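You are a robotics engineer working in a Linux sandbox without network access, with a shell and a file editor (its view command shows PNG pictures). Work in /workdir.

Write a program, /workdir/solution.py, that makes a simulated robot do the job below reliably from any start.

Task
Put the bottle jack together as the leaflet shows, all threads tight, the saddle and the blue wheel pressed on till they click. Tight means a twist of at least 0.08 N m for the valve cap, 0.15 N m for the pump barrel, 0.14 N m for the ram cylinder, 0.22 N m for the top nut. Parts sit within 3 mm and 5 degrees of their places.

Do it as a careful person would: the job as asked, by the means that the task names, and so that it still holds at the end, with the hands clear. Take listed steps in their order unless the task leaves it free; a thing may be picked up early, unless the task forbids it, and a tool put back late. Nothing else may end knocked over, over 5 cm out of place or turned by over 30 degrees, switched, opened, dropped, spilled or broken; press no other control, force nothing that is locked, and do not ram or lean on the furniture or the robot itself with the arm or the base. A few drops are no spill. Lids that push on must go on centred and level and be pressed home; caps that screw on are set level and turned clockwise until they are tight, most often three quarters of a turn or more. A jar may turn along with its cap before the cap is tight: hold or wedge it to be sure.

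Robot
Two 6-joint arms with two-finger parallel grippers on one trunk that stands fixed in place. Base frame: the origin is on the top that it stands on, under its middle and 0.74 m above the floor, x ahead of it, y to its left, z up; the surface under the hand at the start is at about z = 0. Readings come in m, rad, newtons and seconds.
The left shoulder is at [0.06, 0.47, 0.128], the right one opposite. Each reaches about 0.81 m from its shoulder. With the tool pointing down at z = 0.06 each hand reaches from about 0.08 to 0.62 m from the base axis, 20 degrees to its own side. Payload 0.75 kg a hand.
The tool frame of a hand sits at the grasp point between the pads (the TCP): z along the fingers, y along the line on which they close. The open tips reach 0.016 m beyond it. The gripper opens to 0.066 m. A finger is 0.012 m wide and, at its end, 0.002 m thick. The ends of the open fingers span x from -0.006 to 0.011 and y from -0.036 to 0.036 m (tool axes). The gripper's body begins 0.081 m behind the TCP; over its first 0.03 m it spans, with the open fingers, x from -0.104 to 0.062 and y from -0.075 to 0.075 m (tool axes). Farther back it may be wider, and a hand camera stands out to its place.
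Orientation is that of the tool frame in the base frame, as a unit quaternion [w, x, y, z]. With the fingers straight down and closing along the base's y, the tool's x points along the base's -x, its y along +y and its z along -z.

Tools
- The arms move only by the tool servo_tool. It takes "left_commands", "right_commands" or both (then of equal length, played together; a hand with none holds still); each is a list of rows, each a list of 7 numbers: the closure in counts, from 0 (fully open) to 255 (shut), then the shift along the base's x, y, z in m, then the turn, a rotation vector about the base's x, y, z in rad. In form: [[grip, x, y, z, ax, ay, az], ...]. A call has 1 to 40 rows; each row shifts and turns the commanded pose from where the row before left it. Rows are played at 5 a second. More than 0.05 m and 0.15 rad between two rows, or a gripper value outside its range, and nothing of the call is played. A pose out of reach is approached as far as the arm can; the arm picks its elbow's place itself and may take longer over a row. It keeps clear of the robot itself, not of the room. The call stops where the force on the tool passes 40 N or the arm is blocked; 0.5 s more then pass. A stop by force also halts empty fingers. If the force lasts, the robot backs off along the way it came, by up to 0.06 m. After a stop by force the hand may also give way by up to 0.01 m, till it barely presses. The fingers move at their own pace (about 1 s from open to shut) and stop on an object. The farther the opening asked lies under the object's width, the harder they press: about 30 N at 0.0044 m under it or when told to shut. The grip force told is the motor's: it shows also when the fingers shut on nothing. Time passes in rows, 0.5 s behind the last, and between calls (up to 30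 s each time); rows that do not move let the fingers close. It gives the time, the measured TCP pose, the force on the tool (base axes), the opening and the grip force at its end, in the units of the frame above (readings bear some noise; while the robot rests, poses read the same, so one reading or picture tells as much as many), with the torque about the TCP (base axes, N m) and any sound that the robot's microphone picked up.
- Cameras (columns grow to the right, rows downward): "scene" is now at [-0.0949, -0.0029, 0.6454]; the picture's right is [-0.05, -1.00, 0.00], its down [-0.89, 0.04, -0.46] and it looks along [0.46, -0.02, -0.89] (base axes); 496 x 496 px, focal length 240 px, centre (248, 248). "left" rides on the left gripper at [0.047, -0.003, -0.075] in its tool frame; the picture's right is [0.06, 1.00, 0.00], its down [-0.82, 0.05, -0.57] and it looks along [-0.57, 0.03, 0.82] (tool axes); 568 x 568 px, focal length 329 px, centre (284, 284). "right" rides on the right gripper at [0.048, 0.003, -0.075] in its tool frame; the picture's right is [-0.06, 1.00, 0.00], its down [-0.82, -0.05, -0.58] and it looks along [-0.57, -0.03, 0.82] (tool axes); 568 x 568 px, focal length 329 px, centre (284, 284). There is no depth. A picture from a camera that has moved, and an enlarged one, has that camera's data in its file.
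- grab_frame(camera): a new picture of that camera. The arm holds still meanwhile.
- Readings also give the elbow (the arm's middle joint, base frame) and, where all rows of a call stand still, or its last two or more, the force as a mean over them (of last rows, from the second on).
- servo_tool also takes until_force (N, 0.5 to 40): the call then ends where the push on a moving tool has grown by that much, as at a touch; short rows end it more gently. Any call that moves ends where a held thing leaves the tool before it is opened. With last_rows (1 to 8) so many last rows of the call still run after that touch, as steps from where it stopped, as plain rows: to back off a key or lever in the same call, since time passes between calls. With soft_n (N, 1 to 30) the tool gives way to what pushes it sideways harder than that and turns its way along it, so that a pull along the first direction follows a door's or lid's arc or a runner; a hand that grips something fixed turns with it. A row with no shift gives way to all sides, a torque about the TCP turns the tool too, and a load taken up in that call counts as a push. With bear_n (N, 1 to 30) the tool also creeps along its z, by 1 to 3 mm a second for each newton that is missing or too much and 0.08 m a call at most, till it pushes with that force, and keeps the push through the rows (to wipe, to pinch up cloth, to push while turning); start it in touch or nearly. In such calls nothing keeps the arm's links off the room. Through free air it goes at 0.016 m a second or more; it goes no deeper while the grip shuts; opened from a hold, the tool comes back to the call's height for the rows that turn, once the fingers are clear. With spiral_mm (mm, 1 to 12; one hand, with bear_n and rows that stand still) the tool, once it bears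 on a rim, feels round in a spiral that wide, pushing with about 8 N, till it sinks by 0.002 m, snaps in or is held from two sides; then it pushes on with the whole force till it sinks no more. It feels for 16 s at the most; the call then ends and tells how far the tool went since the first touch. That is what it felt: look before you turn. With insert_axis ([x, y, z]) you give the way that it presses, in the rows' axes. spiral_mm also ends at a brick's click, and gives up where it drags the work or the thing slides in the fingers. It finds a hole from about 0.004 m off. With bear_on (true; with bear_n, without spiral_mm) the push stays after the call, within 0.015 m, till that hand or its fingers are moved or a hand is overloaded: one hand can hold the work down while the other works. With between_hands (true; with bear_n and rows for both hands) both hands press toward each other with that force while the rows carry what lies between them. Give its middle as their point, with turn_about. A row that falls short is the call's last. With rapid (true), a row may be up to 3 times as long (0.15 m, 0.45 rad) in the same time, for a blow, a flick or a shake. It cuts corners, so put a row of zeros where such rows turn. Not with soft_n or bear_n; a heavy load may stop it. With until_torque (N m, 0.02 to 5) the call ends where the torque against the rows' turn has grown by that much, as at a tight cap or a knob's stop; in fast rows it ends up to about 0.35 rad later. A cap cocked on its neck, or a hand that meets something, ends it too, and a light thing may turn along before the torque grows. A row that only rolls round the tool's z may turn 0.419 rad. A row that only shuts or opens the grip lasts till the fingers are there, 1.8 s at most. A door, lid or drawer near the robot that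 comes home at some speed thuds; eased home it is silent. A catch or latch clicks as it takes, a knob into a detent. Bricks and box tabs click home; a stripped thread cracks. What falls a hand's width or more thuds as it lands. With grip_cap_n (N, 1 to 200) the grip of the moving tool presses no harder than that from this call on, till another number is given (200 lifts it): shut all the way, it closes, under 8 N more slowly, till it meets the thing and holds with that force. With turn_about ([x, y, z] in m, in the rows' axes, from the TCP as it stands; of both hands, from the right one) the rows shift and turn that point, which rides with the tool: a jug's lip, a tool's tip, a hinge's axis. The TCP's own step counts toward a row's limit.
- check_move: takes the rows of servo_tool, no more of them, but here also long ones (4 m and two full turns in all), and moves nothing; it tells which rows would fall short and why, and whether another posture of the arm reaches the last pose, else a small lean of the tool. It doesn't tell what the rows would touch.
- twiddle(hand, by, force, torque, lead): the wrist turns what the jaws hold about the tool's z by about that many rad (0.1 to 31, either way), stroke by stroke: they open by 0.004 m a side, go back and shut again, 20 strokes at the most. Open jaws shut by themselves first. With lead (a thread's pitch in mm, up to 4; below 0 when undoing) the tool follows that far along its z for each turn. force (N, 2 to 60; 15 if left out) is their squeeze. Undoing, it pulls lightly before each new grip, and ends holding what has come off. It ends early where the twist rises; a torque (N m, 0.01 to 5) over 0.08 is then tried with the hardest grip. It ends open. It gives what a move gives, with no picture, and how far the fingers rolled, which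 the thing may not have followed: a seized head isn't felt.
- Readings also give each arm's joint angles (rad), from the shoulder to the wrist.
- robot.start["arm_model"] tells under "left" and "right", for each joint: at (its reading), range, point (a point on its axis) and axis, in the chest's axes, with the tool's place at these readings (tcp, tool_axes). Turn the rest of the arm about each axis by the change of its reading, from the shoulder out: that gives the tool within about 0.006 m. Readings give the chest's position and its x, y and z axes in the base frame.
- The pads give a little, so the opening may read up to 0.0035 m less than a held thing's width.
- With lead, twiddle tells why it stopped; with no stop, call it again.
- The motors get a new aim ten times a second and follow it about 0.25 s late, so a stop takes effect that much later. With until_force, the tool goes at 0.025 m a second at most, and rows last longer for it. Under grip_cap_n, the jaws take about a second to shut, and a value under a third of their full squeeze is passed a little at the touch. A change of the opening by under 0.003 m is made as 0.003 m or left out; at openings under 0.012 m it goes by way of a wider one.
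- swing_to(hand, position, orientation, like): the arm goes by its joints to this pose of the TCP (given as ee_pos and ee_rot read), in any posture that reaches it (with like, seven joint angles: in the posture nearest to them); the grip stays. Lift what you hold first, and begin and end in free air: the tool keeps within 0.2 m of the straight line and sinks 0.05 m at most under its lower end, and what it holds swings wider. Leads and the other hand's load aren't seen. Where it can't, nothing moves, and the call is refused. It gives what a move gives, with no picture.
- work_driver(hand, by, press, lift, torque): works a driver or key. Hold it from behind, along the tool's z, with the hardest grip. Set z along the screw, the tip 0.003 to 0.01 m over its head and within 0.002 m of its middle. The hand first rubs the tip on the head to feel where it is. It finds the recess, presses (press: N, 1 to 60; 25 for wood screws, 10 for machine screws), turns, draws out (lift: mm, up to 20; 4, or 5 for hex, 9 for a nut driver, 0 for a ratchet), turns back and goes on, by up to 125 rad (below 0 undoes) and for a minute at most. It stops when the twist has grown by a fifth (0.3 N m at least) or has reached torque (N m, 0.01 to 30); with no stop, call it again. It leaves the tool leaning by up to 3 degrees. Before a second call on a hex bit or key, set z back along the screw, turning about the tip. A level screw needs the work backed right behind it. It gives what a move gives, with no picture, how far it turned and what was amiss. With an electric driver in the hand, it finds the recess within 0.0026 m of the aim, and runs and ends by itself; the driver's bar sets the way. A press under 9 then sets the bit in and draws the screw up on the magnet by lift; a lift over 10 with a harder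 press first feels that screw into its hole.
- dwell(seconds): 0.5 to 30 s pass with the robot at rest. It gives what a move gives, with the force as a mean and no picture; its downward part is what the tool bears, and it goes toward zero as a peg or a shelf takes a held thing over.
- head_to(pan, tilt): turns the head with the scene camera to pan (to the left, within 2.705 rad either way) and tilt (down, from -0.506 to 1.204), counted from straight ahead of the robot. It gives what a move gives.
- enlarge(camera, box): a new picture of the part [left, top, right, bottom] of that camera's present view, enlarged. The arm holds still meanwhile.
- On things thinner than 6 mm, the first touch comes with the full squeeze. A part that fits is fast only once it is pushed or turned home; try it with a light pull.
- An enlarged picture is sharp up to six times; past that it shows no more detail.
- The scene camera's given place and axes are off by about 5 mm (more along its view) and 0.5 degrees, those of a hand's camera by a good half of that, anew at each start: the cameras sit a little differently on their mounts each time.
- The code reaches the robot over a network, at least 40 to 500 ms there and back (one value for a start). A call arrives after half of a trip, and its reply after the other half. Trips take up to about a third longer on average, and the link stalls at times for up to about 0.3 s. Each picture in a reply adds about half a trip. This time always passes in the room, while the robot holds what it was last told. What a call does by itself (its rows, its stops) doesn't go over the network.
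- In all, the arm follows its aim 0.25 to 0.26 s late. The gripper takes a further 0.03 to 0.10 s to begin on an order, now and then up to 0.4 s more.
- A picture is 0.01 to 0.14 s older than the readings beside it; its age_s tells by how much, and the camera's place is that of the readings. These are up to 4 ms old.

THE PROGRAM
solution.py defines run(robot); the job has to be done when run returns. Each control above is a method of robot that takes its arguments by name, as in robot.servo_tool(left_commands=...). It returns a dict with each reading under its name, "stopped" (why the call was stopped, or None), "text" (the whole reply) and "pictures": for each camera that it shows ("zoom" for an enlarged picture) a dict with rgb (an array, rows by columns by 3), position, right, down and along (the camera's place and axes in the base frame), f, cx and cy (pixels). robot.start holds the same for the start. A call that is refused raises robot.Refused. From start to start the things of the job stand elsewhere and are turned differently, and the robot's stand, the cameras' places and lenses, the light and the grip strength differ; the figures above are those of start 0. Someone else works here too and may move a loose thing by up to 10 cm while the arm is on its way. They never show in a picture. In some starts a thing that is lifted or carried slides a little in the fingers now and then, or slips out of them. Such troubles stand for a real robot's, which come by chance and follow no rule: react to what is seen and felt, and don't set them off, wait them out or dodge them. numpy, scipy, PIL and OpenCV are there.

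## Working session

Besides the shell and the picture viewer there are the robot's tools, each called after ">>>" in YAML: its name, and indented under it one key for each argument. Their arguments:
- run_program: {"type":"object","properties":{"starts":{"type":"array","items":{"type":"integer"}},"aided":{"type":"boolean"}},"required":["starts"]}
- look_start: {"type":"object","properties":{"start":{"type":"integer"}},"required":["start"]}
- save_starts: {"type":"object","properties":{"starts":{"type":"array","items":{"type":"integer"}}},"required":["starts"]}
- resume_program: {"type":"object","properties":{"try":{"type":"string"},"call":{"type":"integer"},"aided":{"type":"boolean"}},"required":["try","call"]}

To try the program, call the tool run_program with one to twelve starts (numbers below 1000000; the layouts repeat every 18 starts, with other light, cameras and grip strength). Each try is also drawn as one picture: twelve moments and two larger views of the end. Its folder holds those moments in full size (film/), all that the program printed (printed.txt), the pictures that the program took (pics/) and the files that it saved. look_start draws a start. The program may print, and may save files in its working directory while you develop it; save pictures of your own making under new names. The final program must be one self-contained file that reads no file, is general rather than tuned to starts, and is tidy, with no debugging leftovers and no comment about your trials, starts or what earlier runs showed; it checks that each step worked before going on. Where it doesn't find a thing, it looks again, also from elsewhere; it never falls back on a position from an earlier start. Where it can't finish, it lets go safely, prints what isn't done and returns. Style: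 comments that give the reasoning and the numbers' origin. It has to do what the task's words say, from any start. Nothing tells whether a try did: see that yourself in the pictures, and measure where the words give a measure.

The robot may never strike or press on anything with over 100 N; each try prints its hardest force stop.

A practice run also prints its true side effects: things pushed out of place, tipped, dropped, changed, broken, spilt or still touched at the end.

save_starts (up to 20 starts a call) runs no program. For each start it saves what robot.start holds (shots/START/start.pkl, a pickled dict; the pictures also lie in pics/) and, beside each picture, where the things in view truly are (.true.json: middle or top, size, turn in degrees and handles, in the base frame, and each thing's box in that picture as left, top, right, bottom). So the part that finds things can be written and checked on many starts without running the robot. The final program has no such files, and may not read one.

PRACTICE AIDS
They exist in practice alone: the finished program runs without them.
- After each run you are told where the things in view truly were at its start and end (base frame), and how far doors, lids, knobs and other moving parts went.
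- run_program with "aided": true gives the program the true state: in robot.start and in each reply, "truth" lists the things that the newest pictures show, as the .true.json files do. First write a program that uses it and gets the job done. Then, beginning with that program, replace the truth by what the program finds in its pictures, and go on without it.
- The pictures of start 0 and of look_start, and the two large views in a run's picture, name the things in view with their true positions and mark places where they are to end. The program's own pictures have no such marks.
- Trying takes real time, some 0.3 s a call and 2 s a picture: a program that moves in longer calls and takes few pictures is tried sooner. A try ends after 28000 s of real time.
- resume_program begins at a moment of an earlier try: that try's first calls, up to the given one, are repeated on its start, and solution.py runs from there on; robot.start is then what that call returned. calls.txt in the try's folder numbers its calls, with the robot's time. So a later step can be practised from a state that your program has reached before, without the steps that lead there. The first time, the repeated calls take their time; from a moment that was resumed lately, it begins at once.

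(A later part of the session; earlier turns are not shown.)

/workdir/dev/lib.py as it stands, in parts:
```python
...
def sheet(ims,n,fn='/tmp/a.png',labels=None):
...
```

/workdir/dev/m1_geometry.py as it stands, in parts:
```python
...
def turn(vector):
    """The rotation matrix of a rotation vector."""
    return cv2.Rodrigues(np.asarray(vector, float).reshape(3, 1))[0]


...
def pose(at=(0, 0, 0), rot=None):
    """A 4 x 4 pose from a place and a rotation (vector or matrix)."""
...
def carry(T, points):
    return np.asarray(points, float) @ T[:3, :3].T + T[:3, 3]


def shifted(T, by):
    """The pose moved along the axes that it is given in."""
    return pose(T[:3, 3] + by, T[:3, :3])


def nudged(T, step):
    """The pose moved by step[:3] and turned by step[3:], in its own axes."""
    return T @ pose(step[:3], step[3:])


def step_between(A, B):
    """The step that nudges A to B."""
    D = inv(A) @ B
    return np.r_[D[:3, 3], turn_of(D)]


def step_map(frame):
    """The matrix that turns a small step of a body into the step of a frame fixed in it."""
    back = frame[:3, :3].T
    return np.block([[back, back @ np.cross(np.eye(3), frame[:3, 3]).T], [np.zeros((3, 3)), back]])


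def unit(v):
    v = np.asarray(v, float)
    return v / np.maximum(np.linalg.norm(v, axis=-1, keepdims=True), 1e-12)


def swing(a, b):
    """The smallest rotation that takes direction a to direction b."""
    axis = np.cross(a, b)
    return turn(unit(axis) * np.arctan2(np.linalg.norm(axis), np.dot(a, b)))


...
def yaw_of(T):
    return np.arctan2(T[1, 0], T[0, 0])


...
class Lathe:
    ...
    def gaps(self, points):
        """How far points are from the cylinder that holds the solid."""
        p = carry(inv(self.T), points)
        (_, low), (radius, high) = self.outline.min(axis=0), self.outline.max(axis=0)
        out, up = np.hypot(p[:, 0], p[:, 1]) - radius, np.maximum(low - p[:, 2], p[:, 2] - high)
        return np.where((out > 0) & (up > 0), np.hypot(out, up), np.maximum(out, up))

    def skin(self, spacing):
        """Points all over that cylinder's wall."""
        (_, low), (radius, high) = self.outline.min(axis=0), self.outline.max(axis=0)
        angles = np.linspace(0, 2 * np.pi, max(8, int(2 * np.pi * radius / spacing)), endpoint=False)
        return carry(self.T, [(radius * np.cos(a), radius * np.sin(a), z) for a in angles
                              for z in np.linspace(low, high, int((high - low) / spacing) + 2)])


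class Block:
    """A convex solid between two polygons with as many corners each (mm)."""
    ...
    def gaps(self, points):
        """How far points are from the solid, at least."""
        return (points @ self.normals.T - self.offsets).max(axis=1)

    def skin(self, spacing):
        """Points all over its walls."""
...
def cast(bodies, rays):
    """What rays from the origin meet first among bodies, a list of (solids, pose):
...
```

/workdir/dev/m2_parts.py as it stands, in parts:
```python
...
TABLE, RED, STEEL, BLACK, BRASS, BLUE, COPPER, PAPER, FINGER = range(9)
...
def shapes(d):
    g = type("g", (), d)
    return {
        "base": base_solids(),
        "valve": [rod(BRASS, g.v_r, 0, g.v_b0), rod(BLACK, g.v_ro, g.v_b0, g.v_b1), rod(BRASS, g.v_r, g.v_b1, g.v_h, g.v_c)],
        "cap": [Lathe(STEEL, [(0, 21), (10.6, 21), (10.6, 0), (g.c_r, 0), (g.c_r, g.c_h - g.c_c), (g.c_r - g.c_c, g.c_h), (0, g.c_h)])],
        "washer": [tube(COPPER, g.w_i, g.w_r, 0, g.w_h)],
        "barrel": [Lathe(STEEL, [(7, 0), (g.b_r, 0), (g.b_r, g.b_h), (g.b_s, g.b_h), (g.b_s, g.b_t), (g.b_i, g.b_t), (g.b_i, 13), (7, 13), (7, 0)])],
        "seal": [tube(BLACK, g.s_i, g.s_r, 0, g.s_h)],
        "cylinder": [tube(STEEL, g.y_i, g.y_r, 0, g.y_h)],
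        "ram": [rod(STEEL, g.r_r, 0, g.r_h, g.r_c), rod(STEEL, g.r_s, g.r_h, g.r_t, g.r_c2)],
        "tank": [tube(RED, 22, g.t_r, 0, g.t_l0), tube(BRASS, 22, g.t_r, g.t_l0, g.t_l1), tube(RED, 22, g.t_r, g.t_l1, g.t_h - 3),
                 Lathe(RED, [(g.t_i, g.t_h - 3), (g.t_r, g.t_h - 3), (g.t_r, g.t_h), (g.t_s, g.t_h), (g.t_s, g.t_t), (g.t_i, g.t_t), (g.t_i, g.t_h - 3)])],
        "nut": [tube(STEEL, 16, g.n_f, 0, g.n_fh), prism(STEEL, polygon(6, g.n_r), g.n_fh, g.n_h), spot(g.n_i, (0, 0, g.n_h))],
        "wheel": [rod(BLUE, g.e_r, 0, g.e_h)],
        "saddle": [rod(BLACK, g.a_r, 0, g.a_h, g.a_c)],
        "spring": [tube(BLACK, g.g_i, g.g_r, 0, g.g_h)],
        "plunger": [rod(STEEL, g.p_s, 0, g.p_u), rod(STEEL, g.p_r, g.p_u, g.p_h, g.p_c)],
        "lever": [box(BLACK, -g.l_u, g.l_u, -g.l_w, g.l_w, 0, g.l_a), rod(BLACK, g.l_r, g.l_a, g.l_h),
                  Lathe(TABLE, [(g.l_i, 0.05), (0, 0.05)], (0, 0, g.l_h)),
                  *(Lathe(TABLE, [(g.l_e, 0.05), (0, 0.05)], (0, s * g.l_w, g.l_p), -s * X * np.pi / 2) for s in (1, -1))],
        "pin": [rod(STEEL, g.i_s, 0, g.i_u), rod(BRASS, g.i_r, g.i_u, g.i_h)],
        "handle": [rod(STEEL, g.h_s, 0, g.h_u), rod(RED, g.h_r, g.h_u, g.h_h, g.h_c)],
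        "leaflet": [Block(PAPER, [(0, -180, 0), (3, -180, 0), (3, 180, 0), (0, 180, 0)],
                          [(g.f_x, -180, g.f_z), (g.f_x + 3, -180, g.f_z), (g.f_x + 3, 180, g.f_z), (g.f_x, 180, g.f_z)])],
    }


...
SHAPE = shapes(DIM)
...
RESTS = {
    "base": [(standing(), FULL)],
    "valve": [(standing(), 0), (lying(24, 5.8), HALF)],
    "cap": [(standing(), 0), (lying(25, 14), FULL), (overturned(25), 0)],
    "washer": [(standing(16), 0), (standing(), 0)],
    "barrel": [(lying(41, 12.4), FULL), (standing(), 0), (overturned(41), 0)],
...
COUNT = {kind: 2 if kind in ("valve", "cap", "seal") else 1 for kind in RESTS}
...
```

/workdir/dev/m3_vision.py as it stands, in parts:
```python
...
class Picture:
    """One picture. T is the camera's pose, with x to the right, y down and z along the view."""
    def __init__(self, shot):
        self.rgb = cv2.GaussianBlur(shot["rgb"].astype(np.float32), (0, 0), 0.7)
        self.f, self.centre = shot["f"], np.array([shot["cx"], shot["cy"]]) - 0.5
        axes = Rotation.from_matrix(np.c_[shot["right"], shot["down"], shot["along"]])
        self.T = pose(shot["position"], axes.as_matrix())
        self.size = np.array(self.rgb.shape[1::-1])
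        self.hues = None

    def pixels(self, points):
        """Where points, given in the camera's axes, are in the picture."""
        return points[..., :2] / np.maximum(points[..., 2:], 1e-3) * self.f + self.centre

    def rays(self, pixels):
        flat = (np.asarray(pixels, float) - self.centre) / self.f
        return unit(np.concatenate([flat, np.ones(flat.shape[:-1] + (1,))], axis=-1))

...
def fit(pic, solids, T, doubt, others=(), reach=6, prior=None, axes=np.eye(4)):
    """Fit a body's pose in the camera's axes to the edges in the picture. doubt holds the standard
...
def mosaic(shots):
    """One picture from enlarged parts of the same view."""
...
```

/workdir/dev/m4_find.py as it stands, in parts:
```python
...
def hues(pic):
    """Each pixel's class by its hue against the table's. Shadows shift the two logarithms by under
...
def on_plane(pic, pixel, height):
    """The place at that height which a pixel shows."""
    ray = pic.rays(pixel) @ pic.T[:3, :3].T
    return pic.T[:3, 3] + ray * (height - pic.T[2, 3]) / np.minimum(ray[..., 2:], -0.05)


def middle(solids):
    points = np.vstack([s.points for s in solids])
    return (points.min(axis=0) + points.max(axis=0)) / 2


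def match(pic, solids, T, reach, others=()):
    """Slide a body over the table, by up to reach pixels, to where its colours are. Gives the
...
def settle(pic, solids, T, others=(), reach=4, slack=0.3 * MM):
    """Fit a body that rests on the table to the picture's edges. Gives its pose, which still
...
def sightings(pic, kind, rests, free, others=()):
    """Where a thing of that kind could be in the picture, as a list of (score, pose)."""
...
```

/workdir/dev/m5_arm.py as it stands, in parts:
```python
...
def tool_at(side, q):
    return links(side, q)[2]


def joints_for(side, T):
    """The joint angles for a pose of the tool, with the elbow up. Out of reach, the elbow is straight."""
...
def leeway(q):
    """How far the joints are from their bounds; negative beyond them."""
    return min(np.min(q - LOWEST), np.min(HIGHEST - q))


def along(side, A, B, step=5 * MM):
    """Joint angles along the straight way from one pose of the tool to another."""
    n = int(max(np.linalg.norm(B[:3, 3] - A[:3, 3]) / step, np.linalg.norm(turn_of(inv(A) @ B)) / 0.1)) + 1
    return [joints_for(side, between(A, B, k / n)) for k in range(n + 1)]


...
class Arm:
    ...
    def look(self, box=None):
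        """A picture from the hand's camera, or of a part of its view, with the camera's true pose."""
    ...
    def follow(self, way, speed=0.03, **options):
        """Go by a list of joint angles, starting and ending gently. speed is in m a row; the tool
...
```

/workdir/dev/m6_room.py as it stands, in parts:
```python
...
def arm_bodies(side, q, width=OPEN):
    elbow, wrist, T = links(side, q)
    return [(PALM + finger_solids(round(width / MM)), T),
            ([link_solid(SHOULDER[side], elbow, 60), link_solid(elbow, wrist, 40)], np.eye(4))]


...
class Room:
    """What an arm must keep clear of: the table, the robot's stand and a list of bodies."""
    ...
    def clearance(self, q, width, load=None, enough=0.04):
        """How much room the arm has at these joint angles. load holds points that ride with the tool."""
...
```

View /tmp/a.png

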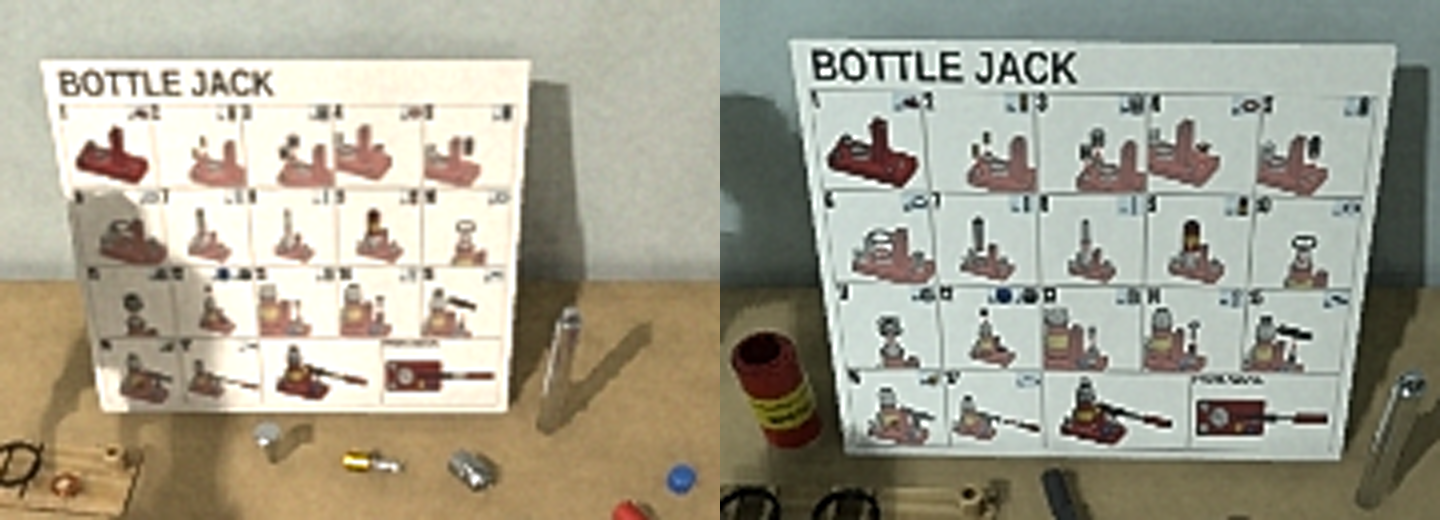

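```bash
cd /workdir/dev; export OMP_NUM_THREADS=1; python3 - <<'EOF'
s=open('m2_parts.py').read()
a=s.index('        "leaflet": [Block'); b=s.index('    }\n\n\nDIM')
s=s[:a]+'''        "leaflet": [Block(PAPER, [(0, -210, 0), (4, -210, 0), (4, 210, 0), (0, 210, 0)],
                          [(148, -210, 257), (152, -210, 257), (152, 210, 257), (148, 210, 257)])],
'''+s[b:]
open('m2_parts.py','w').write(s)
EOF
cat >> m4_find.py <<'EOF'


def find_leaflet(pic):
    """The leaflet's foot is a straight notch in the table as seen from above: paper behind it,
    table before it and beside its ends. Gives the score, of up to 1, and the pose."""
    cell = 4 * MM
    xs, ys = np.arange(0.25, 0.8, cell), np.arange(-0.6, 0.6, cell)
    grid = np.stack([*np.meshgrid(xs, ys, indexing="ij"), np.zeros((len(xs), len(ys)))], axis=-1)
    notch = np.zeros((20, 131), np.float32)
    notch[:5, 13:-13], notch[5:10, 13:-13] = 1 / 525, -1 / 525
    notch[10:, :13] = notch[10:, -13:] = 1 / 260
    notch[10:, 13:26] = notch[10:, -26:-13] = -1 / 260
    best = (0, None)
    for yaw in np.arange(-15, 15.1, 1) * DEG:
        at = pic.pixels(carry(inv(pic.T) @ pose(rot=Z * yaw), grid)).astype(np.float32)
        table = cv2.remap((hues(pic) == TABLE).astype(np.float32), at[..., 0], at[..., 1], cv2.INTER_LINEAR)
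        scores = cv2.matchTemplate(table, notch, cv2.TM_CCORR) / 2
        i, j = np.unravel_index(scores.argmax(), scores.shape)
        if scores[i, j] > best[0]:
            best = scores[i, j], pose(rot=Z * yaw) @ pose((xs[i + 5] - cell / 2, ys[j + 65], 0))
    return best


def open_table(pic, bodies=()):
    """The pixels that show a place within the arms' reach and are not covered by one of the bodies."""
    step = 4
    grid = np.stack(np.meshgrid(*(np.arange(0, n + step, step) for n in pic.size)), axis=-1)
    x, y, _ = np.moveaxis(on_plane(pic, grid, 0), -1, 0)
    free = (x > -0.08) & (x < 0.72) & (np.abs(y) < 0.6)
    owner = cast([(solids, inv(pic.T) @ T) for solids, T in bodies], pic.rays(grid[free]))[1]
    free[free] = owner < 0
    free = cv2.erode(free.astype(np.uint8), np.ones((3, 3)), borderValue=1)
    return np.kron(free, np.ones((step, step), np.uint8))[2:pic.size[1] + 2, 2:pic.size[0] + 2] > 0
EOF
cat > m7_bench.py <<'EOF'


# ---------------------------------------------------------------- the bench and what is on it

class Trouble(Exception):
    """A step went otherwise than it should."""


class Thing:
    def __init__(self, kind, T):
        self.kind, self.T = kind, T

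    @property
    def body(self):
        return SHAPE[self.kind], self.T

    @property
    def centre(self):
        return carry(self.T, middle(SHAPE[self.kind]))

    def overlaps(self, other):
        points = carry(inv(other.T) @ self.T, np.vstack([s.skin(6 * MM) for s in SHAPE[self.kind]] + [middle(SHAPE[self.kind])]))
        return min(s.gaps(points).min() for s in SHAPE[other.kind]) < 0


def seen_by(pic, bodies):
    return [(solids, inv(pic.T) @ T) for solids, T in bodies]


# Where a hand waits: outside the scene camera's view of the table.
PARKED = {side: joints_for(side, pose((0.25, SHOULDER[side][1], 0.28), DOWN)) for side in SHOULDER}


class Bench:
    """What is known of the table, and the ways to look at it and to move over it."""

    def __init__(self, robot):
        self.robot = robot
        self.arms = {side: Arm(robot, side) for side in SHOULDER}
        self.base = None
        self.fitted = []              # the parts on the jack, with their poses in the base's axes
        self.loose = []
        self.fixtures = []
        self.scene_error = np.zeros(3)   # by how much the scene camera misplaces things

    def jack(self):
        if self.base is None:
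            return []
        return [self.base.body] + [(SHAPE[part.kind], self.base.T @ part.T) for part in self.fitted]

    def bodies(self, without=()):
        jack = [] if self.base in without else self.jack()
        return jack + [thing.body for thing in self.loose + self.fixtures if thing not in without]

    def room(self, arm, without=(), more=()):
        others = [body for other in self.arms.values() if other is not arm
                  for body in arm_bodies(other.side, other.q, other.width)]
        return Room(arm.side, self.bodies(without) + others + list(more))

    def travel(self, arm, q, more=(), margin=0.025):
        """Bring an arm through free air to these joint angles."""
        load = None
        if arm.load:
            thing, held = arm.load
            load = carry(held, np.vstack([s.skin(8 * MM) for s in SHAPE[thing.kind]]))
        way = self.room(arm, more=more).way(arm.q, q, arm.width, load, margin)
        if way is None:
            raise Trouble("no free way for the %s arm" % arm.side)
        return arm.follow(way)

    def park(self, *arms, more=()):
        for arm in arms:
            if np.abs(arm.q - PARKED[arm.side]).max() > 0.15:
                self.travel(arm, PARKED[arm.side], more)

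    # ------------------------------------------------------------ the view from the head

    def overview(self):
        """The table as the scene camera sees it: as a whole, and put together from enlarged parts."""
        shot = self.robot.grab_frame(camera="scene")["pictures"]["scene"]
        side, size = int(0.5 * shot["f"]), shot["rgb"].shape[1]
        tiles = []
        for row, columns in enumerate(([-1.5, -0.5, 0.5], [-2, -1, 0, 1])):
            top = int(shot["cy"] - 0.46 * shot["f"]) + row * side
            for column in columns:
                left = int(np.clip(shot["cx"] + column * side, 0, size - side))
                tiles.append(self.robot.enlarge(camera="scene", box=[left, top, left + side, top + side])["pictures"]["zoom"])
        pics = Picture(shot), mosaic(tiles)
        for pic in pics:
            pic.T = shifted(pic.T, -self.scene_error)
        return pics

    def take_stock(self, pic, wanted, any_rest=False):
        """Add to the loose things those of the wanted kinds that the picture shows."""
        robot = [(STAND, np.eye(4))] + [b for arm in self.arms.values() for b in arm_bodies(arm.side, arm.q, arm.width)]
        known = self.bodies()
        free = open_table(pic, robot + known) & (pic.rgb.max(axis=2) > 0)
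        found = [(score, Thing(kind, T)) for kind in set(wanted)
                 for score, T in sightings(pic, kind, RESTS[kind][:None if any_rest else 1], free, seen_by(pic, known))]
        wanted = list(wanted)
        for score, thing in sorted(found, key=lambda sighting: -sighting[0]):
            if score > 0.6 and thing.kind in wanted and not any(thing.overlaps(t) or t.overlaps(thing) for t in self.loose):
                thing.score = score
                self.loose.append(thing)
                wanted.remove(thing.kind)
        return wanted

    def survey(self):
        """Clear the view, and find the leaflet, the base and the parts."""
        first = Picture(self.robot.start["pictures"]["scene"])
        # Till more is known, keep over the tallest part and before the nearest place for the leaflet.
        unknown = [([box(FINGER, 0, 700, -600, 600, 0, 150)], np.eye(4)), (SHAPE["leaflet"], pose((0.42, 0, 0)))]
        self.park(*self.arms.values(), more=unknown)
        self.robot.head_to(pan=0, tilt=1.05)
        whole, close = self.overview()
        score, T = find_leaflet(whole)
        self.fixtures = [Thing("leaflet", T)]
        self.take_stock(close, ["base"])
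        self.base = self.loose.pop()
        missing = self.take_stock(close, [kind for kind in COUNT if kind != "base" for _ in range(COUNT[kind])])
        return whole, close, missing

    # ------------------------------------------------------------ learning the arms' errors

    def base_in(self, pic):
        """The base's pose in the camera's axes and how sure that is, when the camera may be far off."""
        solids, best = SHAPE["base"], (0, None, None)
        others = [body for body in self.bodies(without=[self.base])]
        for yaw in (0, -6 * DEG, 6 * DEG):
            score, T = match(pic, solids, self.base.T @ pose(rot=Z * yaw), 0.2 * pic.f)
            if score > 0.3:
                T = inv(pic.T) @ T
                for reach in (16, 6):
                    T, share, info = fit(pic, solids, T, [0.02] * 3 + [0.1] * 3, seen_by(pic, others), reach)
                if share > best[0]:
                    best = share, T, info
                if share > 0.6:
                    break
        return best

    def viewpoints(self, arm, count):
        """Joint angles from which the base is seen so as to tell the most about the arm's errors."""
        chance, room = np.random.default_rng(1), self.room(arm)
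        aim, offers = carry(self.base.T, [0, 0, 0.03]), []
        for _ in range(400):
            rot = turn(np.r_[chance.normal(size=2) * 0.45, 0]) @ turn(Z * chance.uniform(-np.pi, np.pi)) @ DOWN
            # The base is to be a little above the picture's middle, where the fingers don't hide it.
            sight = carry(arm.mount, unit([0, -0.3, 1]) * chance.uniform(0.19, 0.27))
            q = joints_for(arm.side, pose(aim - rot @ sight, rot))
            if leeway(q) > 0 and -rot[2, 2] > 0.6 and room.clearance(q, OPEN, enough=0.05) > 0.045:
                camera = tool_at(arm.side, q) @ arm.mount
                J = np.array([step_between(camera, tool_at(arm.side, q + 1e-4 * e) @ arm.mount) / 1e-4 for e in np.eye(6)])
                J = np.c_[J.T, np.eye(6), step_map(inv(self.base.T) @ camera)[:, [0, 1, 5]]]
                offers.append((q, J.T @ np.diag(1 / np.square([0.5 * MM] * 3 + [0.003] * 3)) @ J))
        known, chosen = np.diag(1 / np.r_[ARM_DOUBT, [0.02] * 3] ** 2), []
        for _ in range(min(count, len(offers))):
            q, info = offers.pop(int(np.argmax([np.linalg.slogdet(known + info)[1] for _, info in offers])))
            known, chosen = known + info, chosen + [q]
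        return sorted(chosen, key=lambda q: q[5])

    def solve_arms(self, views):
        """Joint offsets and camera mounts that explain the views, and the base's poses. A view is (arm,
        angles as read, the base in the camera's axes, weights, number of the base's place)."""
        arms, guess = list(self.arms.values()), self.base.T
        places = max(view[4] for view in views) + 1
        doubt = np.r_[ARM_DOUBT, ARM_DOUBT, [0.1, 0.1, 1] * places]

        def unpack(x):
            x = x * doubt
            return ({arm: (e[:6], nudged(arm.told_mount, e[6:])) for arm, e in zip(arms, x[:24].reshape(2, 12))},
                    [nudged(guess, [dx, dy, 0, 0, 0, yaw]) for dx, dy, yaw in x[24:].reshape(-1, 3)])

        def misses(x):
            errors, bases = unpack(x)
            return np.concatenate([weights @ step_between(seen, inv(tool_at(arm.side, read + errors[arm][0]) @ errors[arm][1]) @ bases[place])
                                   for arm, read, seen, weights, place in views] + [x])

        result = least_squares(misses, np.zeros(len(doubt)), method="lm")
        return 2 * result.cost, *unpack(result.x)

    def calibrate(self):
        """Look at the base from several sides with each hand, and work out the arms' errors from that."""
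        views, cost, place = [], 0, 0
        for arm in self.arms.values():
            for q in self.viewpoints(arm, 7):
                self.travel(arm, q, margin=0.045)
                pic = arm.look()
                share, seen, info = self.base_in(pic)
                log("view", arm.side, share, q, pic=pic, seen=seen)
                if share < 0.5:
                    continue
                # The joints' readings have steps of 1.5 mrad, which bounds what a view can tell.
                floor = step_map(inv(seen)) @ np.diag([0.3 * MM] * 3 + [0.0012] * 3)
                weights = np.linalg.cholesky(np.linalg.inv(np.linalg.inv(info) + floor @ floor.T)).T
                result = self.solve_arms(views + [(arm, pic.read, seen, weights, place)])
                if result[0] > cost + 60:   # far more than the six numbers of a view may add: it was moved
                    place += 1
                    result = self.solve_arms(views + [(arm, pic.read, seen, weights, place)])
                views.append((arm, pic.read, seen, weights, place))
                cost, errors, bases = result
                arm.offsets, arm.mount = errors[arm]
                self.base.T = bases[-1]
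                log("  cost", cost, place, arm.offsets / DEG, step_between(arm.told_mount, arm.mount) * 1e3, self.base.T[:2, 3] * 1e3, yaw_of(self.base.T) / DEG)
            self.park(arm)
        for arm in self.arms.values():
            arm.offsets, arm.mount = errors[arm]


# How far the six joints, and the camera's place and turn, are apt to be off, as the task gives it.
ARM_DOUBT = np.array([2 * DEG] * 6 + [2.5 * MM] * 3 + [0.35 * DEG] * 3)
EOF
cat > devhead.py <<'EOF'

# ---- dev only
import pickle, time, copy
LOG = []
np.set_printoptions(precision=2, suppress=True, linewidth=200)
def log(*a, **k):
    s = ' '.join(('%.3f' % x) if isinstance(x, (float, np.floating)) else str(x) for x in a)
    with open('log.txt', 'a') as f:
        f.write('[%d] ' % Spy.calls + s + '\n')
    if k:
        k = {n: (packed(v) if isinstance(v, Picture) else v) for n, v in k.items()}
        with open('log.pkl', 'ab') as f:
            pickle.dump(dict(text=s, call=Spy.calls, **k), f)
def packed(p):
    return dict(rgb=p.raw, f=p.f, centre=p.centre, T=p.T, read=getattr(p, 'read', None))
class Spy:
    calls = 0
    truth = []
    def __init__(self, robot):
        self._r = robot; self.start = robot.start; self.Refused = robot.Refused
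    def __getattr__(self, name):
        f = getattr(self._r, name)
        def g(**k):
            Spy.calls += 1
            r = f(**k)
            if r.get('truth'): Spy.truth = r['truth']
            with open('replies.txt', 'a') as o:
                o.write('[%d] %s %s\n' % (Spy.calls, name, {n: (len(v) if 'commands' in n else v) for n, v in k.items()}))
                if name not in ('grab_frame', 'enlarge'):
                    side = k.get('hand') or ('left' if 'left_commands' in k else 'right')
                    o.write('    ' + ' | '.join(l for l in r['text'].split('\n') if not l.startswith(('chest', 'head', 'left_' if side == 'right' else 'right_', side + '_j', side + '_el', side + '_ee_rot', side + ' joints'))) + '\n')
            return r
        return g
def save(job, name):
    st = dict(calls=Spy.calls, bench={k: v for k, v in job.__dict__.items() if k not in ('robot', 'arms')},
              arms={s: {k: v for k, v in a.__dict__.items() if k != 'robot'} for s, a in job.arms.items()})
    class P(pickle.Pickler):
        def persistent_id(self, o):
            if isinstance(o, type) and o.__name__ in ('Thing',): return ('cls', o.__name__)
            if isinstance(o, Arm): return ('arm', o.side)
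    with open('state_%s.pkl' % name, 'wb') as f: P(f).dump(st)
    log('saved', name)
def restore(cls, robot, fn):
    job = cls.__new__(cls); job.robot = robot
    job.arms = {s: Arm.__new__(Arm) for s in SHOULDER}
    class U(pickle.Unpickler):
        def persistent_load(self, p): return globals()[p[1]] if p[0] == 'cls' else job.arms[p[1]]
    st = U(open(fn, 'rb')).load()
    job.__dict__.update(st['bench']); Spy.calls = st['calls']
    for s, a in job.arms.items(): a.__dict__.update(st['arms'][s]); a.robot = robot
    return job
EOF
sed -i 's/        self.rgb = cv2.GaussianBlur(shot\["rgb"\].astype(np.float32), (0, 0), 0.7)/        self.raw = shot["rgb"]  # DEV\n&/' m3_vision.py
cat >> lib.py <<'EOF'
exec(open(_d+'/devhead.py').read())
def log(*a,**k): print(*a)
def unpack(d):
    T=d['T']; p=Picture(dict(rgb=d['rgb'],f=d['f'],cx=d['centre'][0]+.5,cy=d['centre'][1]+.5,right=T[:3,0],down=T[:3,1],along=T[:3,2],position=T[:3,3])); p.read=d['read']; return p
def entries(run):
    f=open(glob.glob(f'{_d}/../runs/{run}*/log.pkl')[0],'rb'); out=[]
    while True:
        try: e=pickle.load(f)
        except EOFError: return out
        out.append({k:(unpack(v) if isinstance(v,dict) and 'rgb' in v else v) for k,v in e.items()})
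EOF
cat > build.sh <<'EOF'
#!/bin/bash
# usage: build.sh exp.py  -> dev solution with logging
cd /workdir/dev; cat m[0-9]*.py devhead.py $1 > ../solution.py; python3 -m py_compile ../solution.py && rm -rf ../__pycache__ && echo built
EOF
chmod +x build.sh
cat > x_close.py <<'EOF'

def run(robot):
    robot = Spy(robot)
    b = Bench(robot)
    whole, close, missing = b.survey()
    log('missing', missing, whole=whole, close=close, truth=Spy.truth, things=[(t.kind, t.T, t.score) for t in b.loose], leaflet=b.fixtures[0].T, base=b.base.T)
    b.calibrate()
    b.scene_error = (settle(close, SHAPE['base'], match(close, SHAPE['base'], b.base.T, 40)[1], reach=8)[0] - b.base.T)[:3, 3]
    log('scene error', b.scene_error * 1e3)
    for t in b.loose + b.fixtures: t.T = shifted(t.T, -b.scene_error)
    save(b, 'cal')
    rng = np.random.default_rng(0)
    for arm in b.arms.values():
        done = set()
        for t in sorted(b.loose, key=lambda t: t.centre[0]):
            if (t.centre[1] > 0) != (arm.side == 'left') or (t.kind in done and t.kind != 'seal'): continue
            done.add(t.kind)
            size = 2 * max(np.linalg.norm(s.centre - middle(SHAPE[t.kind])) + s.radius for s in SHAPE[t.kind])
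            room = b.room(arm); dirs = []
            for elev in (80, 50, 28):
                for _ in range(500):
                    az = rng.uniform(-np.pi, np.pi); e = (elev + rng.normal() * 4) * DEG
                    d = -np.array([np.cos(e) * np.cos(az), np.cos(e) * np.sin(az), np.sin(e)])
                    s = unit([0, -0.25, 1])
                    Rc = turn(d * rng.uniform(-np.pi, np.pi)) @ swing(s, d)
                    dist = max(0.15, size * 1.5) * rng.uniform(1, 1.3)
                    T = pose(t.centre - d * dist, Rc) @ inv(arm.mount)
                    q = joints_for(arm.side, T)
                    if leeway(q) > 0 and np.abs(q - arm.q).max() < 1.0 + _ / 200 and room.clearance(q, OPEN) > 0.03: break
                else: continue
                try: b.travel(arm, q)
                except Trouble: continue
                C = arm.T @ arm.mount; p = carry(inv(C), t.centre); px = p[:2] / p[2] * 329 + 284
                half = int(np.clip((size / 2 + 0.022) / p[2] * 329, 50, 280)); c = np.clip(px, half, 568 - half).astype(int)
                pic = arm.look([int(c[0] - half), int(c[1] - half), int(c[0] + half), int(c[1] + half)])
                log('close', t.kind, elev, pic=pic, kind=t.kind, T=t.T, truth=Spy.truth)
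                if t.kind in ('washer', 'seal'): log('rack', pic=arm.look())
        b.park(arm)
EOF
./build.sh x_close.py; python3 - <<'EOF'
from lib import *
for st in (3,7):
    d=pickle.load(open(f'../runs/009_start{st}/log.pkl','rb')); t=time.time(); s,T=find_leaflet(Picture(d['full'])); print(s,T[:3,3],yaw_of(T)/DEG,time.time()-t)
    class R: start=pickle.load(open(f'../shots/{st}/start.pkl','rb'))
    b=Bench(R); b.fixtures=[Thing('leaflet',T)]
    for a in b.arms.values(): a.read=PARKED[a.side]
    close=mosaic(d['tiles']); t=time.time(); b.take_stock(close,['base']); b.base=b.loose.pop()
    print(b.take_stock(close,[kind for kind in COUNT if kind != "base" for _ in range(COUNT[kind])]),time.time()-t)
    print([(t.kind,round(t.score,2)) for t in b.loose]); t=time.time()
    print(np.array(b.viewpoints(b.arms['left'],7)),time.time()-t)
EOF
```

```text
built
0.70459425 [0.54 0.11 0.  ] -1.0 0.07970952987670898
[] 7.6660332679748535
[('valve', np.float32(0.95)), ('wheel', np.float64(0.94)), ('cap', np.float64(0.94)), ('lever', np.float32(0.93)), ('ram', np.float64(0.93)), ('plunger', np.float64(0.92)), ('valve', np.float64(0.92)), ('cylinder', np.float64(0.91)), ('barrel', np.float64(0.9)), ('nut', np.float64(0.89)), ('cap', np.float64(0.89)), ('washer', np.float64(0.87)), ('pin', np.float64(0.87)), ('tank', np.float64(0.84)), ('handle', np.float64(0.83)), ('seal', np.float32(0.82)), ('seal', np.float32(0.81)), ('spring', np.float64(0.78)), ('saddle', np.float64(0.6))]
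[[-0.57  0.75  1.07 -0.81  1.73 -2.81]
 [-1.31  0.48  1.05  0.23  1.65 -2.17]
 [-1.39 -0.24  2.27  0.61  0.65 -1.13]
 [-0.45  0.14  1.99 -0.99  1.26  0.11]
 [-1.36 -0.26  2.29  0.81  0.64  0.8 ]
 [-1.    0.58  0.88 -0.03  1.81  1.4 ]
 [-1.4  -0.26  2.25  0.8   0.61  2.33]] 0.40580248832702637
0.7068162 [0.45 0.   0.  ] -1.0 0.0782771110534668
['spring'] 8.417278528213501
[('wheel', np.float32(0.96)), ('lever', np.float64(0.94)), ('valve', np.float32(0.94)), ('cap', np.float64(0.92)), ('ram', np.float64(0.92)), ('tank', np.float64(0.91)), ('washer', np.float32(0.9)), ('barrel', np.float64(0.9)), ('valve', np.float64(0.9)), ('pin', np.float64(0.9)), ('cap', np.float64(0.88)), ('cylinder', np.float64(0.86)), ('plunger', np.float64(0.85)), ('handle', np.float64(0.83)), ('nut', np.float64(0.82)), ('saddle', np.float64(0.77)), ('seal', np.float64(0.73)), ('seal', np.float64(0.72))]
[[-1.4  -0.28  2.35  0.61  0.34 -2.32]
 [-1.28  0.66  0.77  0.06  1.82 -1.43]
 [-0.65  0.43  1.36 -0.83  1.56 -1.1 ]
 [-0.61  0.11  2.02 -1.05  1.14  0.04]
 [-1.26 -0.14  2.23  0.42  0.41  0.68]
 [-0.96  0.7   0.83 -0.31  1.75  1.85]
 [-0.58  0.32  1.71 -0.85  1.26  2.34]] 0.3398258686065674
```

>>> run_program:
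  starts: [3]
  aided: true

```text
start 3: the program crashed; ended at 0 s after 0 calls; force stops 0; side effects: none; picture: runs/010_start3/film.png
truly, at the start (base frame, m): jack base middle [0.279, 0.058, 0.051], turned -90.0 degrees; check valve middle [0.366, 0.176, 0.012], turned -30.0 degrees; copper washer middle [0.428, 0.322, 0.017], turned -96.0 degrees; return spring middle [0.36, -0.166, 0.01], turned -20.0 degrees; pump plunger middle [0.474, 0.128, 0.021], turned -127.0 degrees; tank seal middle [0.461, 0.458, 0.019], turned -96.0 degrees; tank seal middle [0.452, 0.378, 0.019], turned -96.0 degrees; jack ram middle [0.52, -0.152, 0.073], turned -67.0 degrees; oil tank middle [0.351, 0.475, 0.045], turned -175.0 degrees; pump lever middle [0.332, -0.095, 0.009], turned -26.0 degrees; pivot pin middle [0.462, 0.024, 0.01], turned 169.0 degrees; jack handle middle [0.338, -0.255, 0.011], turned 33.0 degrees; valve cap middle [0.312, 0.394, 0.013], turned 166.0 degrees; valve cap middle [0.265, 0.199, 0.013], turned 84.0 degrees; pump barrel middle [0.449, -0.07, 0.013], turned -138.0 degrees; ram cylinder middle [0.118, 0.239, 0.015], turned 104.0 degrees
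truly, at the end (base frame, m): jack base middle [0.279, 0.058, 0.051], turned -90.0 degrees; check valve middle [0.366, 0.176, 0.012], turned -30.0 degrees; copper washer middle [0.428, 0.322, 0.017], turned -96.0 degrees; return spring middle [0.36, -0.166, 0.01], turned -20.0 degrees; pump plunger middle [0.474, 0.128, 0.021], turned -127.0 degrees; tank seal middle [0.461, 0.458, 0.019], turned -96.0 degrees; tank seal middle [0.452, 0.378, 0.019], turned -96.0 degrees; jack ram middle [0.52, -0.152, 0.073], turned -67.0 degrees; oil tank middle [0.351, 0.475, 0.045], turned -175.0 degrees; pump lever middle [0.332, -0.095, 0.009], turned -26.0 degrees; pivot pin middle [0.462, 0.024, 0.01], turned 169.0 degrees; jack handle middle [0.338, -0.255, 0.011], turned 33.0 degrees; valve cap middle [0.312, 0.394, 0.013], turned 166.0 degrees; valve cap middle [0.265, 0.199, 0.013], turned 84.0 degrees; pump barrel middle [0.449, -0.07, 0.013], turned -138.0 degrees; ram cylinder middle [0.118, 0.239, 0.015], turned 104.0 degrees
Traceback (most recent call last):
  File "solution.py", line 1262, in run
    whole, close, missing = b.survey()
                            ~~~~~~~~^^
  File "solution.py", line 1109, in survey
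    self.park(*self.arms.values(), more=unknown)
    ~~~~~~~~~^^^^^^^^^^^^^^^^^^^^^^^^^^^^^^^^^^^
  File "solution.py", line 1070, in park
    self.travel(arm, PARKED[arm.side], more)
    ~~~~~~~~~~~^^^^^^^^^^^^^^^^^^^^^^^^^^^^^
  File "solution.py", line 1064, in travel
    raise Trouble("no free way for the %s arm" % arm.side)
<run_path>.Trouble: no free way for the left arm
```

```bash
cd /workdir/dev; python3 - <<'EOF'
s=open('m7_bench.py').read()
a=s.index('        first = Picture(self.robot.start'); b=s.index('        self.robot.head_to')
s=s[:a]+'''        # The hands start over everything, and the straight way to the side leads up and off the leaflet.
        for arm in self.arms.values():
            arm.follow(along(arm.side, arm.T, tool_at(arm.side, PARKED[arm.side])))
'''+s[b:]
open('m7_bench.py','w').write(s)
EOF
./build.sh x_close.py
```

```text
built
```

>>> run_program:
  starts: [3]
  aided: true

```text
start 3: the program ran to its end; ended at 312 s after 152 calls; force stops 0; side effects: none; picture: runs/011_start3/film.png
truly, at the start (base frame, m): jack base middle [0.279, 0.058, 0.051], turned -90.0 degrees; check valve middle [0.366, 0.176, 0.012], turned -30.0 degrees; copper washer middle [0.428, 0.322, 0.017], turned -96.0 degrees; return spring middle [0.36, -0.166, 0.01], turned -20.0 degrees; pump plunger middle [0.474, 0.128, 0.021], turned -127.0 degrees; tank seal middle [0.461, 0.458, 0.019], turned -96.0 degrees; tank seal middle [0.452, 0.378, 0.019], turned -96.0 degrees; jack ram middle [0.52, -0.152, 0.073], turned -67.0 degrees; oil tank middle [0.351, 0.475, 0.045], turned -175.0 degrees; pump lever middle [0.332, -0.095, 0.009], turned -26.0 degrees; pivot pin middle [0.462, 0.024, 0.01], turned 169.0 degrees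; jack handle middle [0.338, -0.255, 0.011], turned 33.0 degrees; valve cap middle [0.312, 0.394, 0.013], turned 166.0 degrees; valve cap middle [0.265, 0.199, 0.013], turned 84.0 degrees; pump barrel middle [0.449, -0.07, 0.013], turned -138.0 degrees; ram cylinder middle [0.118, 0.239, 0.015], turned 104.0 degrees
truly, at the end (base frame, m): jack base middle [0.279, 0.058, 0.051], turned -90.0 degrees; copper washer middle [0.428, 0.322, 0.017], turned -96.0 degrees; return spring middle [0.36, -0.166, 0.01], turned -20.0 degrees; pump plunger middle [0.474, 0.128, 0.021], turned -127.0 degrees; tank seal middle [0.461, 0.458, 0.019], turned -96.0 degrees; tank seal middle [0.452, 0.378, 0.019], turned -96.0 degrees; jack ram middle [0.52, -0.152, 0.073], turned -67.0 degrees; oil tank middle [0.351, 0.475, 0.045], turned -175.0 degrees; pump lever middle [0.332, -0.095, 0.009], turned -26.0 degrees; pivot pin middle [0.462, 0.024, 0.01], turned 169.0 degrees; jack handle middle [0.338, -0.255, 0.011], turned 33.0 degrees; valve cap middle [0.312, 0.394, 0.013], turned 166.0 degrees; valve cap middle [0.265, 0.199, 0.013], turned 84.0 degrees; pump barrel middle [0.449, -0.07, 0.013], turned -138.0 degrees; ram cylinder middle [0.118, 0.239, 0.015], turned 104.0 degrees; top nut middle [0.214, 0.294, 0.013], turned -81.0 degrees
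```

```bash
cd /workdir; grep -v close runs/011_start3/log.txt | cut -c1-170; cd dev; export OMP_NUM_THREADS=1; python3 - <<'EOF'
from lib import *
E=[e for e in entries('011') if 'kind' in e]
ims=[cv2.resize(np.clip(e['pic'].raw*1.3,0,255).astype(np.uint8),(220,220),interpolation=cv2.INTER_AREA) for e in E]
sheet(ims,9,labels=[e['text'][6:] for e in E])
EOF
```

```text
[11] missing []
[13] view left 0.603 [-0.57  0.75  1.07 -0.81  1.73 -2.81]
[13]   cost 0.129 0 [-0.    0.11  0.31  0.17  0.34 -0.47] [ 0.06  0.03 -0.03 -0.2   0.12 -0.24] [277.73  59.96] -90.559
[15] view left 0.687 [-1.31  0.48  1.05  0.23  1.65 -2.17]
[15]   cost 2.812 0 [ 0.01  0.16  0.38  0.1   0.16 -0.28] [ 2.6  -1.07  1.86 -4.09 -0.87 -1.69] [275.34  58.09] -90.680
[17] view left 0.707 [-1.39 -0.24  2.27  0.61  0.65 -1.13]
[17]   cost 3.404 0 [ 0.   -0.02  0.56  0.08  0.18 -0.24] [ 2.16 -2.09  1.85 -4.56 -1.35 -1.86] [275.05  57.94] -90.754
[19] view left 0.742 [-0.45  0.14  1.99 -0.99  1.26  0.11]
[19]   cost 11.301 0 [ 0.    0.03  0.41  0.04  0.32 -0.46] [ 1.48 -2.09  2.01 -2.73 -0.65 -1.27] [275.01  57.67] -90.479
[21] view left 0.723 [-1.36 -0.26  2.29  0.81  0.64  0.8 ]
[21]   cost 17.873 0 [-0.   -0.01  0.46  0.04  0.27 -0.49] [ 1.19 -1.88  2.18 -2.06  0.23 -0.58] [275.11  57.7 ] -90.456
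[23] view left 0.670 [-1.    0.58  0.88 -0.03  1.81  1.4 ]
[23]   cost 20.348 0 [-0.   -0.01  0.45  0.04  0.27 -0.52] [ 1.09 -1.81  2.29 -1.73  0.49 -0.38] [275.22  57.66] -90.441
[25] view left 0.711 [-1.4  -0.26  2.25  0.8   0.61  2.33]
[25]   cost 22.196 0 [-0.   -0.01  0.46  0.05  0.26 -0.5 ] [ 1.15 -1.77  2.32 -1.54  0.27 -0.53] [275.2   57.72] -90.456
[28] view right 0.317 [ 0.73  0.27  1.87  1.1   0.84 -2.71]
[30] view right 0.315 [ 0.72  0.78  1.    0.85  1.51 -2.43]
[32] view right 0.711 [ 1.33  0.22  1.61 -0.39  0.82 -2.35]
[32]   cost 28.806 0 [ 1.89  0.71 -0.47 -3.22 -2.84 -1.24] [-0.17  0.17  0.83  2.95  0.6  -0.33] [280.53  60.54] -89.714
[34] view right 0.729 [ 1.3   0.55  0.95 -0.27  1.47 -1.62]
[34]   cost 31.022 0 [ 2.04  0.44 -0.5  -3.34 -2.4  -1.11] [-0.13 -0.6   2.69  3.13 -1.53 -1.76] [280.11  60.3 ] -89.771
[36] view right 0.713 [ 1.07 -0.1   2.23  0.82  0.32 -0.1 ]
[36]   cost 33.747 0 [ 2.17  0.17 -0.21 -3.5  -2.49 -0.93] [-0.23 -1.72  3.56  0.92 -0.23 -0.69] [279.86  60.14] -89.801
[38] view right 0.721 [ 1.35  0.09  1.93 -0.49  0.59  0.46]
[38]   cost 40.879 0 [ 2.    0.13 -0.39 -3.25 -2.25 -1.33] [-0.85 -2.28  4.63  2.72 -2.23 -2.14] [280.84  60.66] -89.662
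[40] view right 0.700 [0.85 0.67 0.81 0.62 1.65 1.31]
[40]   cost 59.520 0 [ 1.96  0.55 -0.71 -3.3  -2.22 -1.31] [-0.56 -1.08  2.98  2.85 -2.56 -2.46] [280.9   60.91] -89.697
[41] scene error [-0.1  -8.49  0.  ]
[41] saved cal
[80] rack
[83] rack
[86] rack
[89] rack
[92] rack
[95] rack
[102] rack
[105] rack
[108] rack
```

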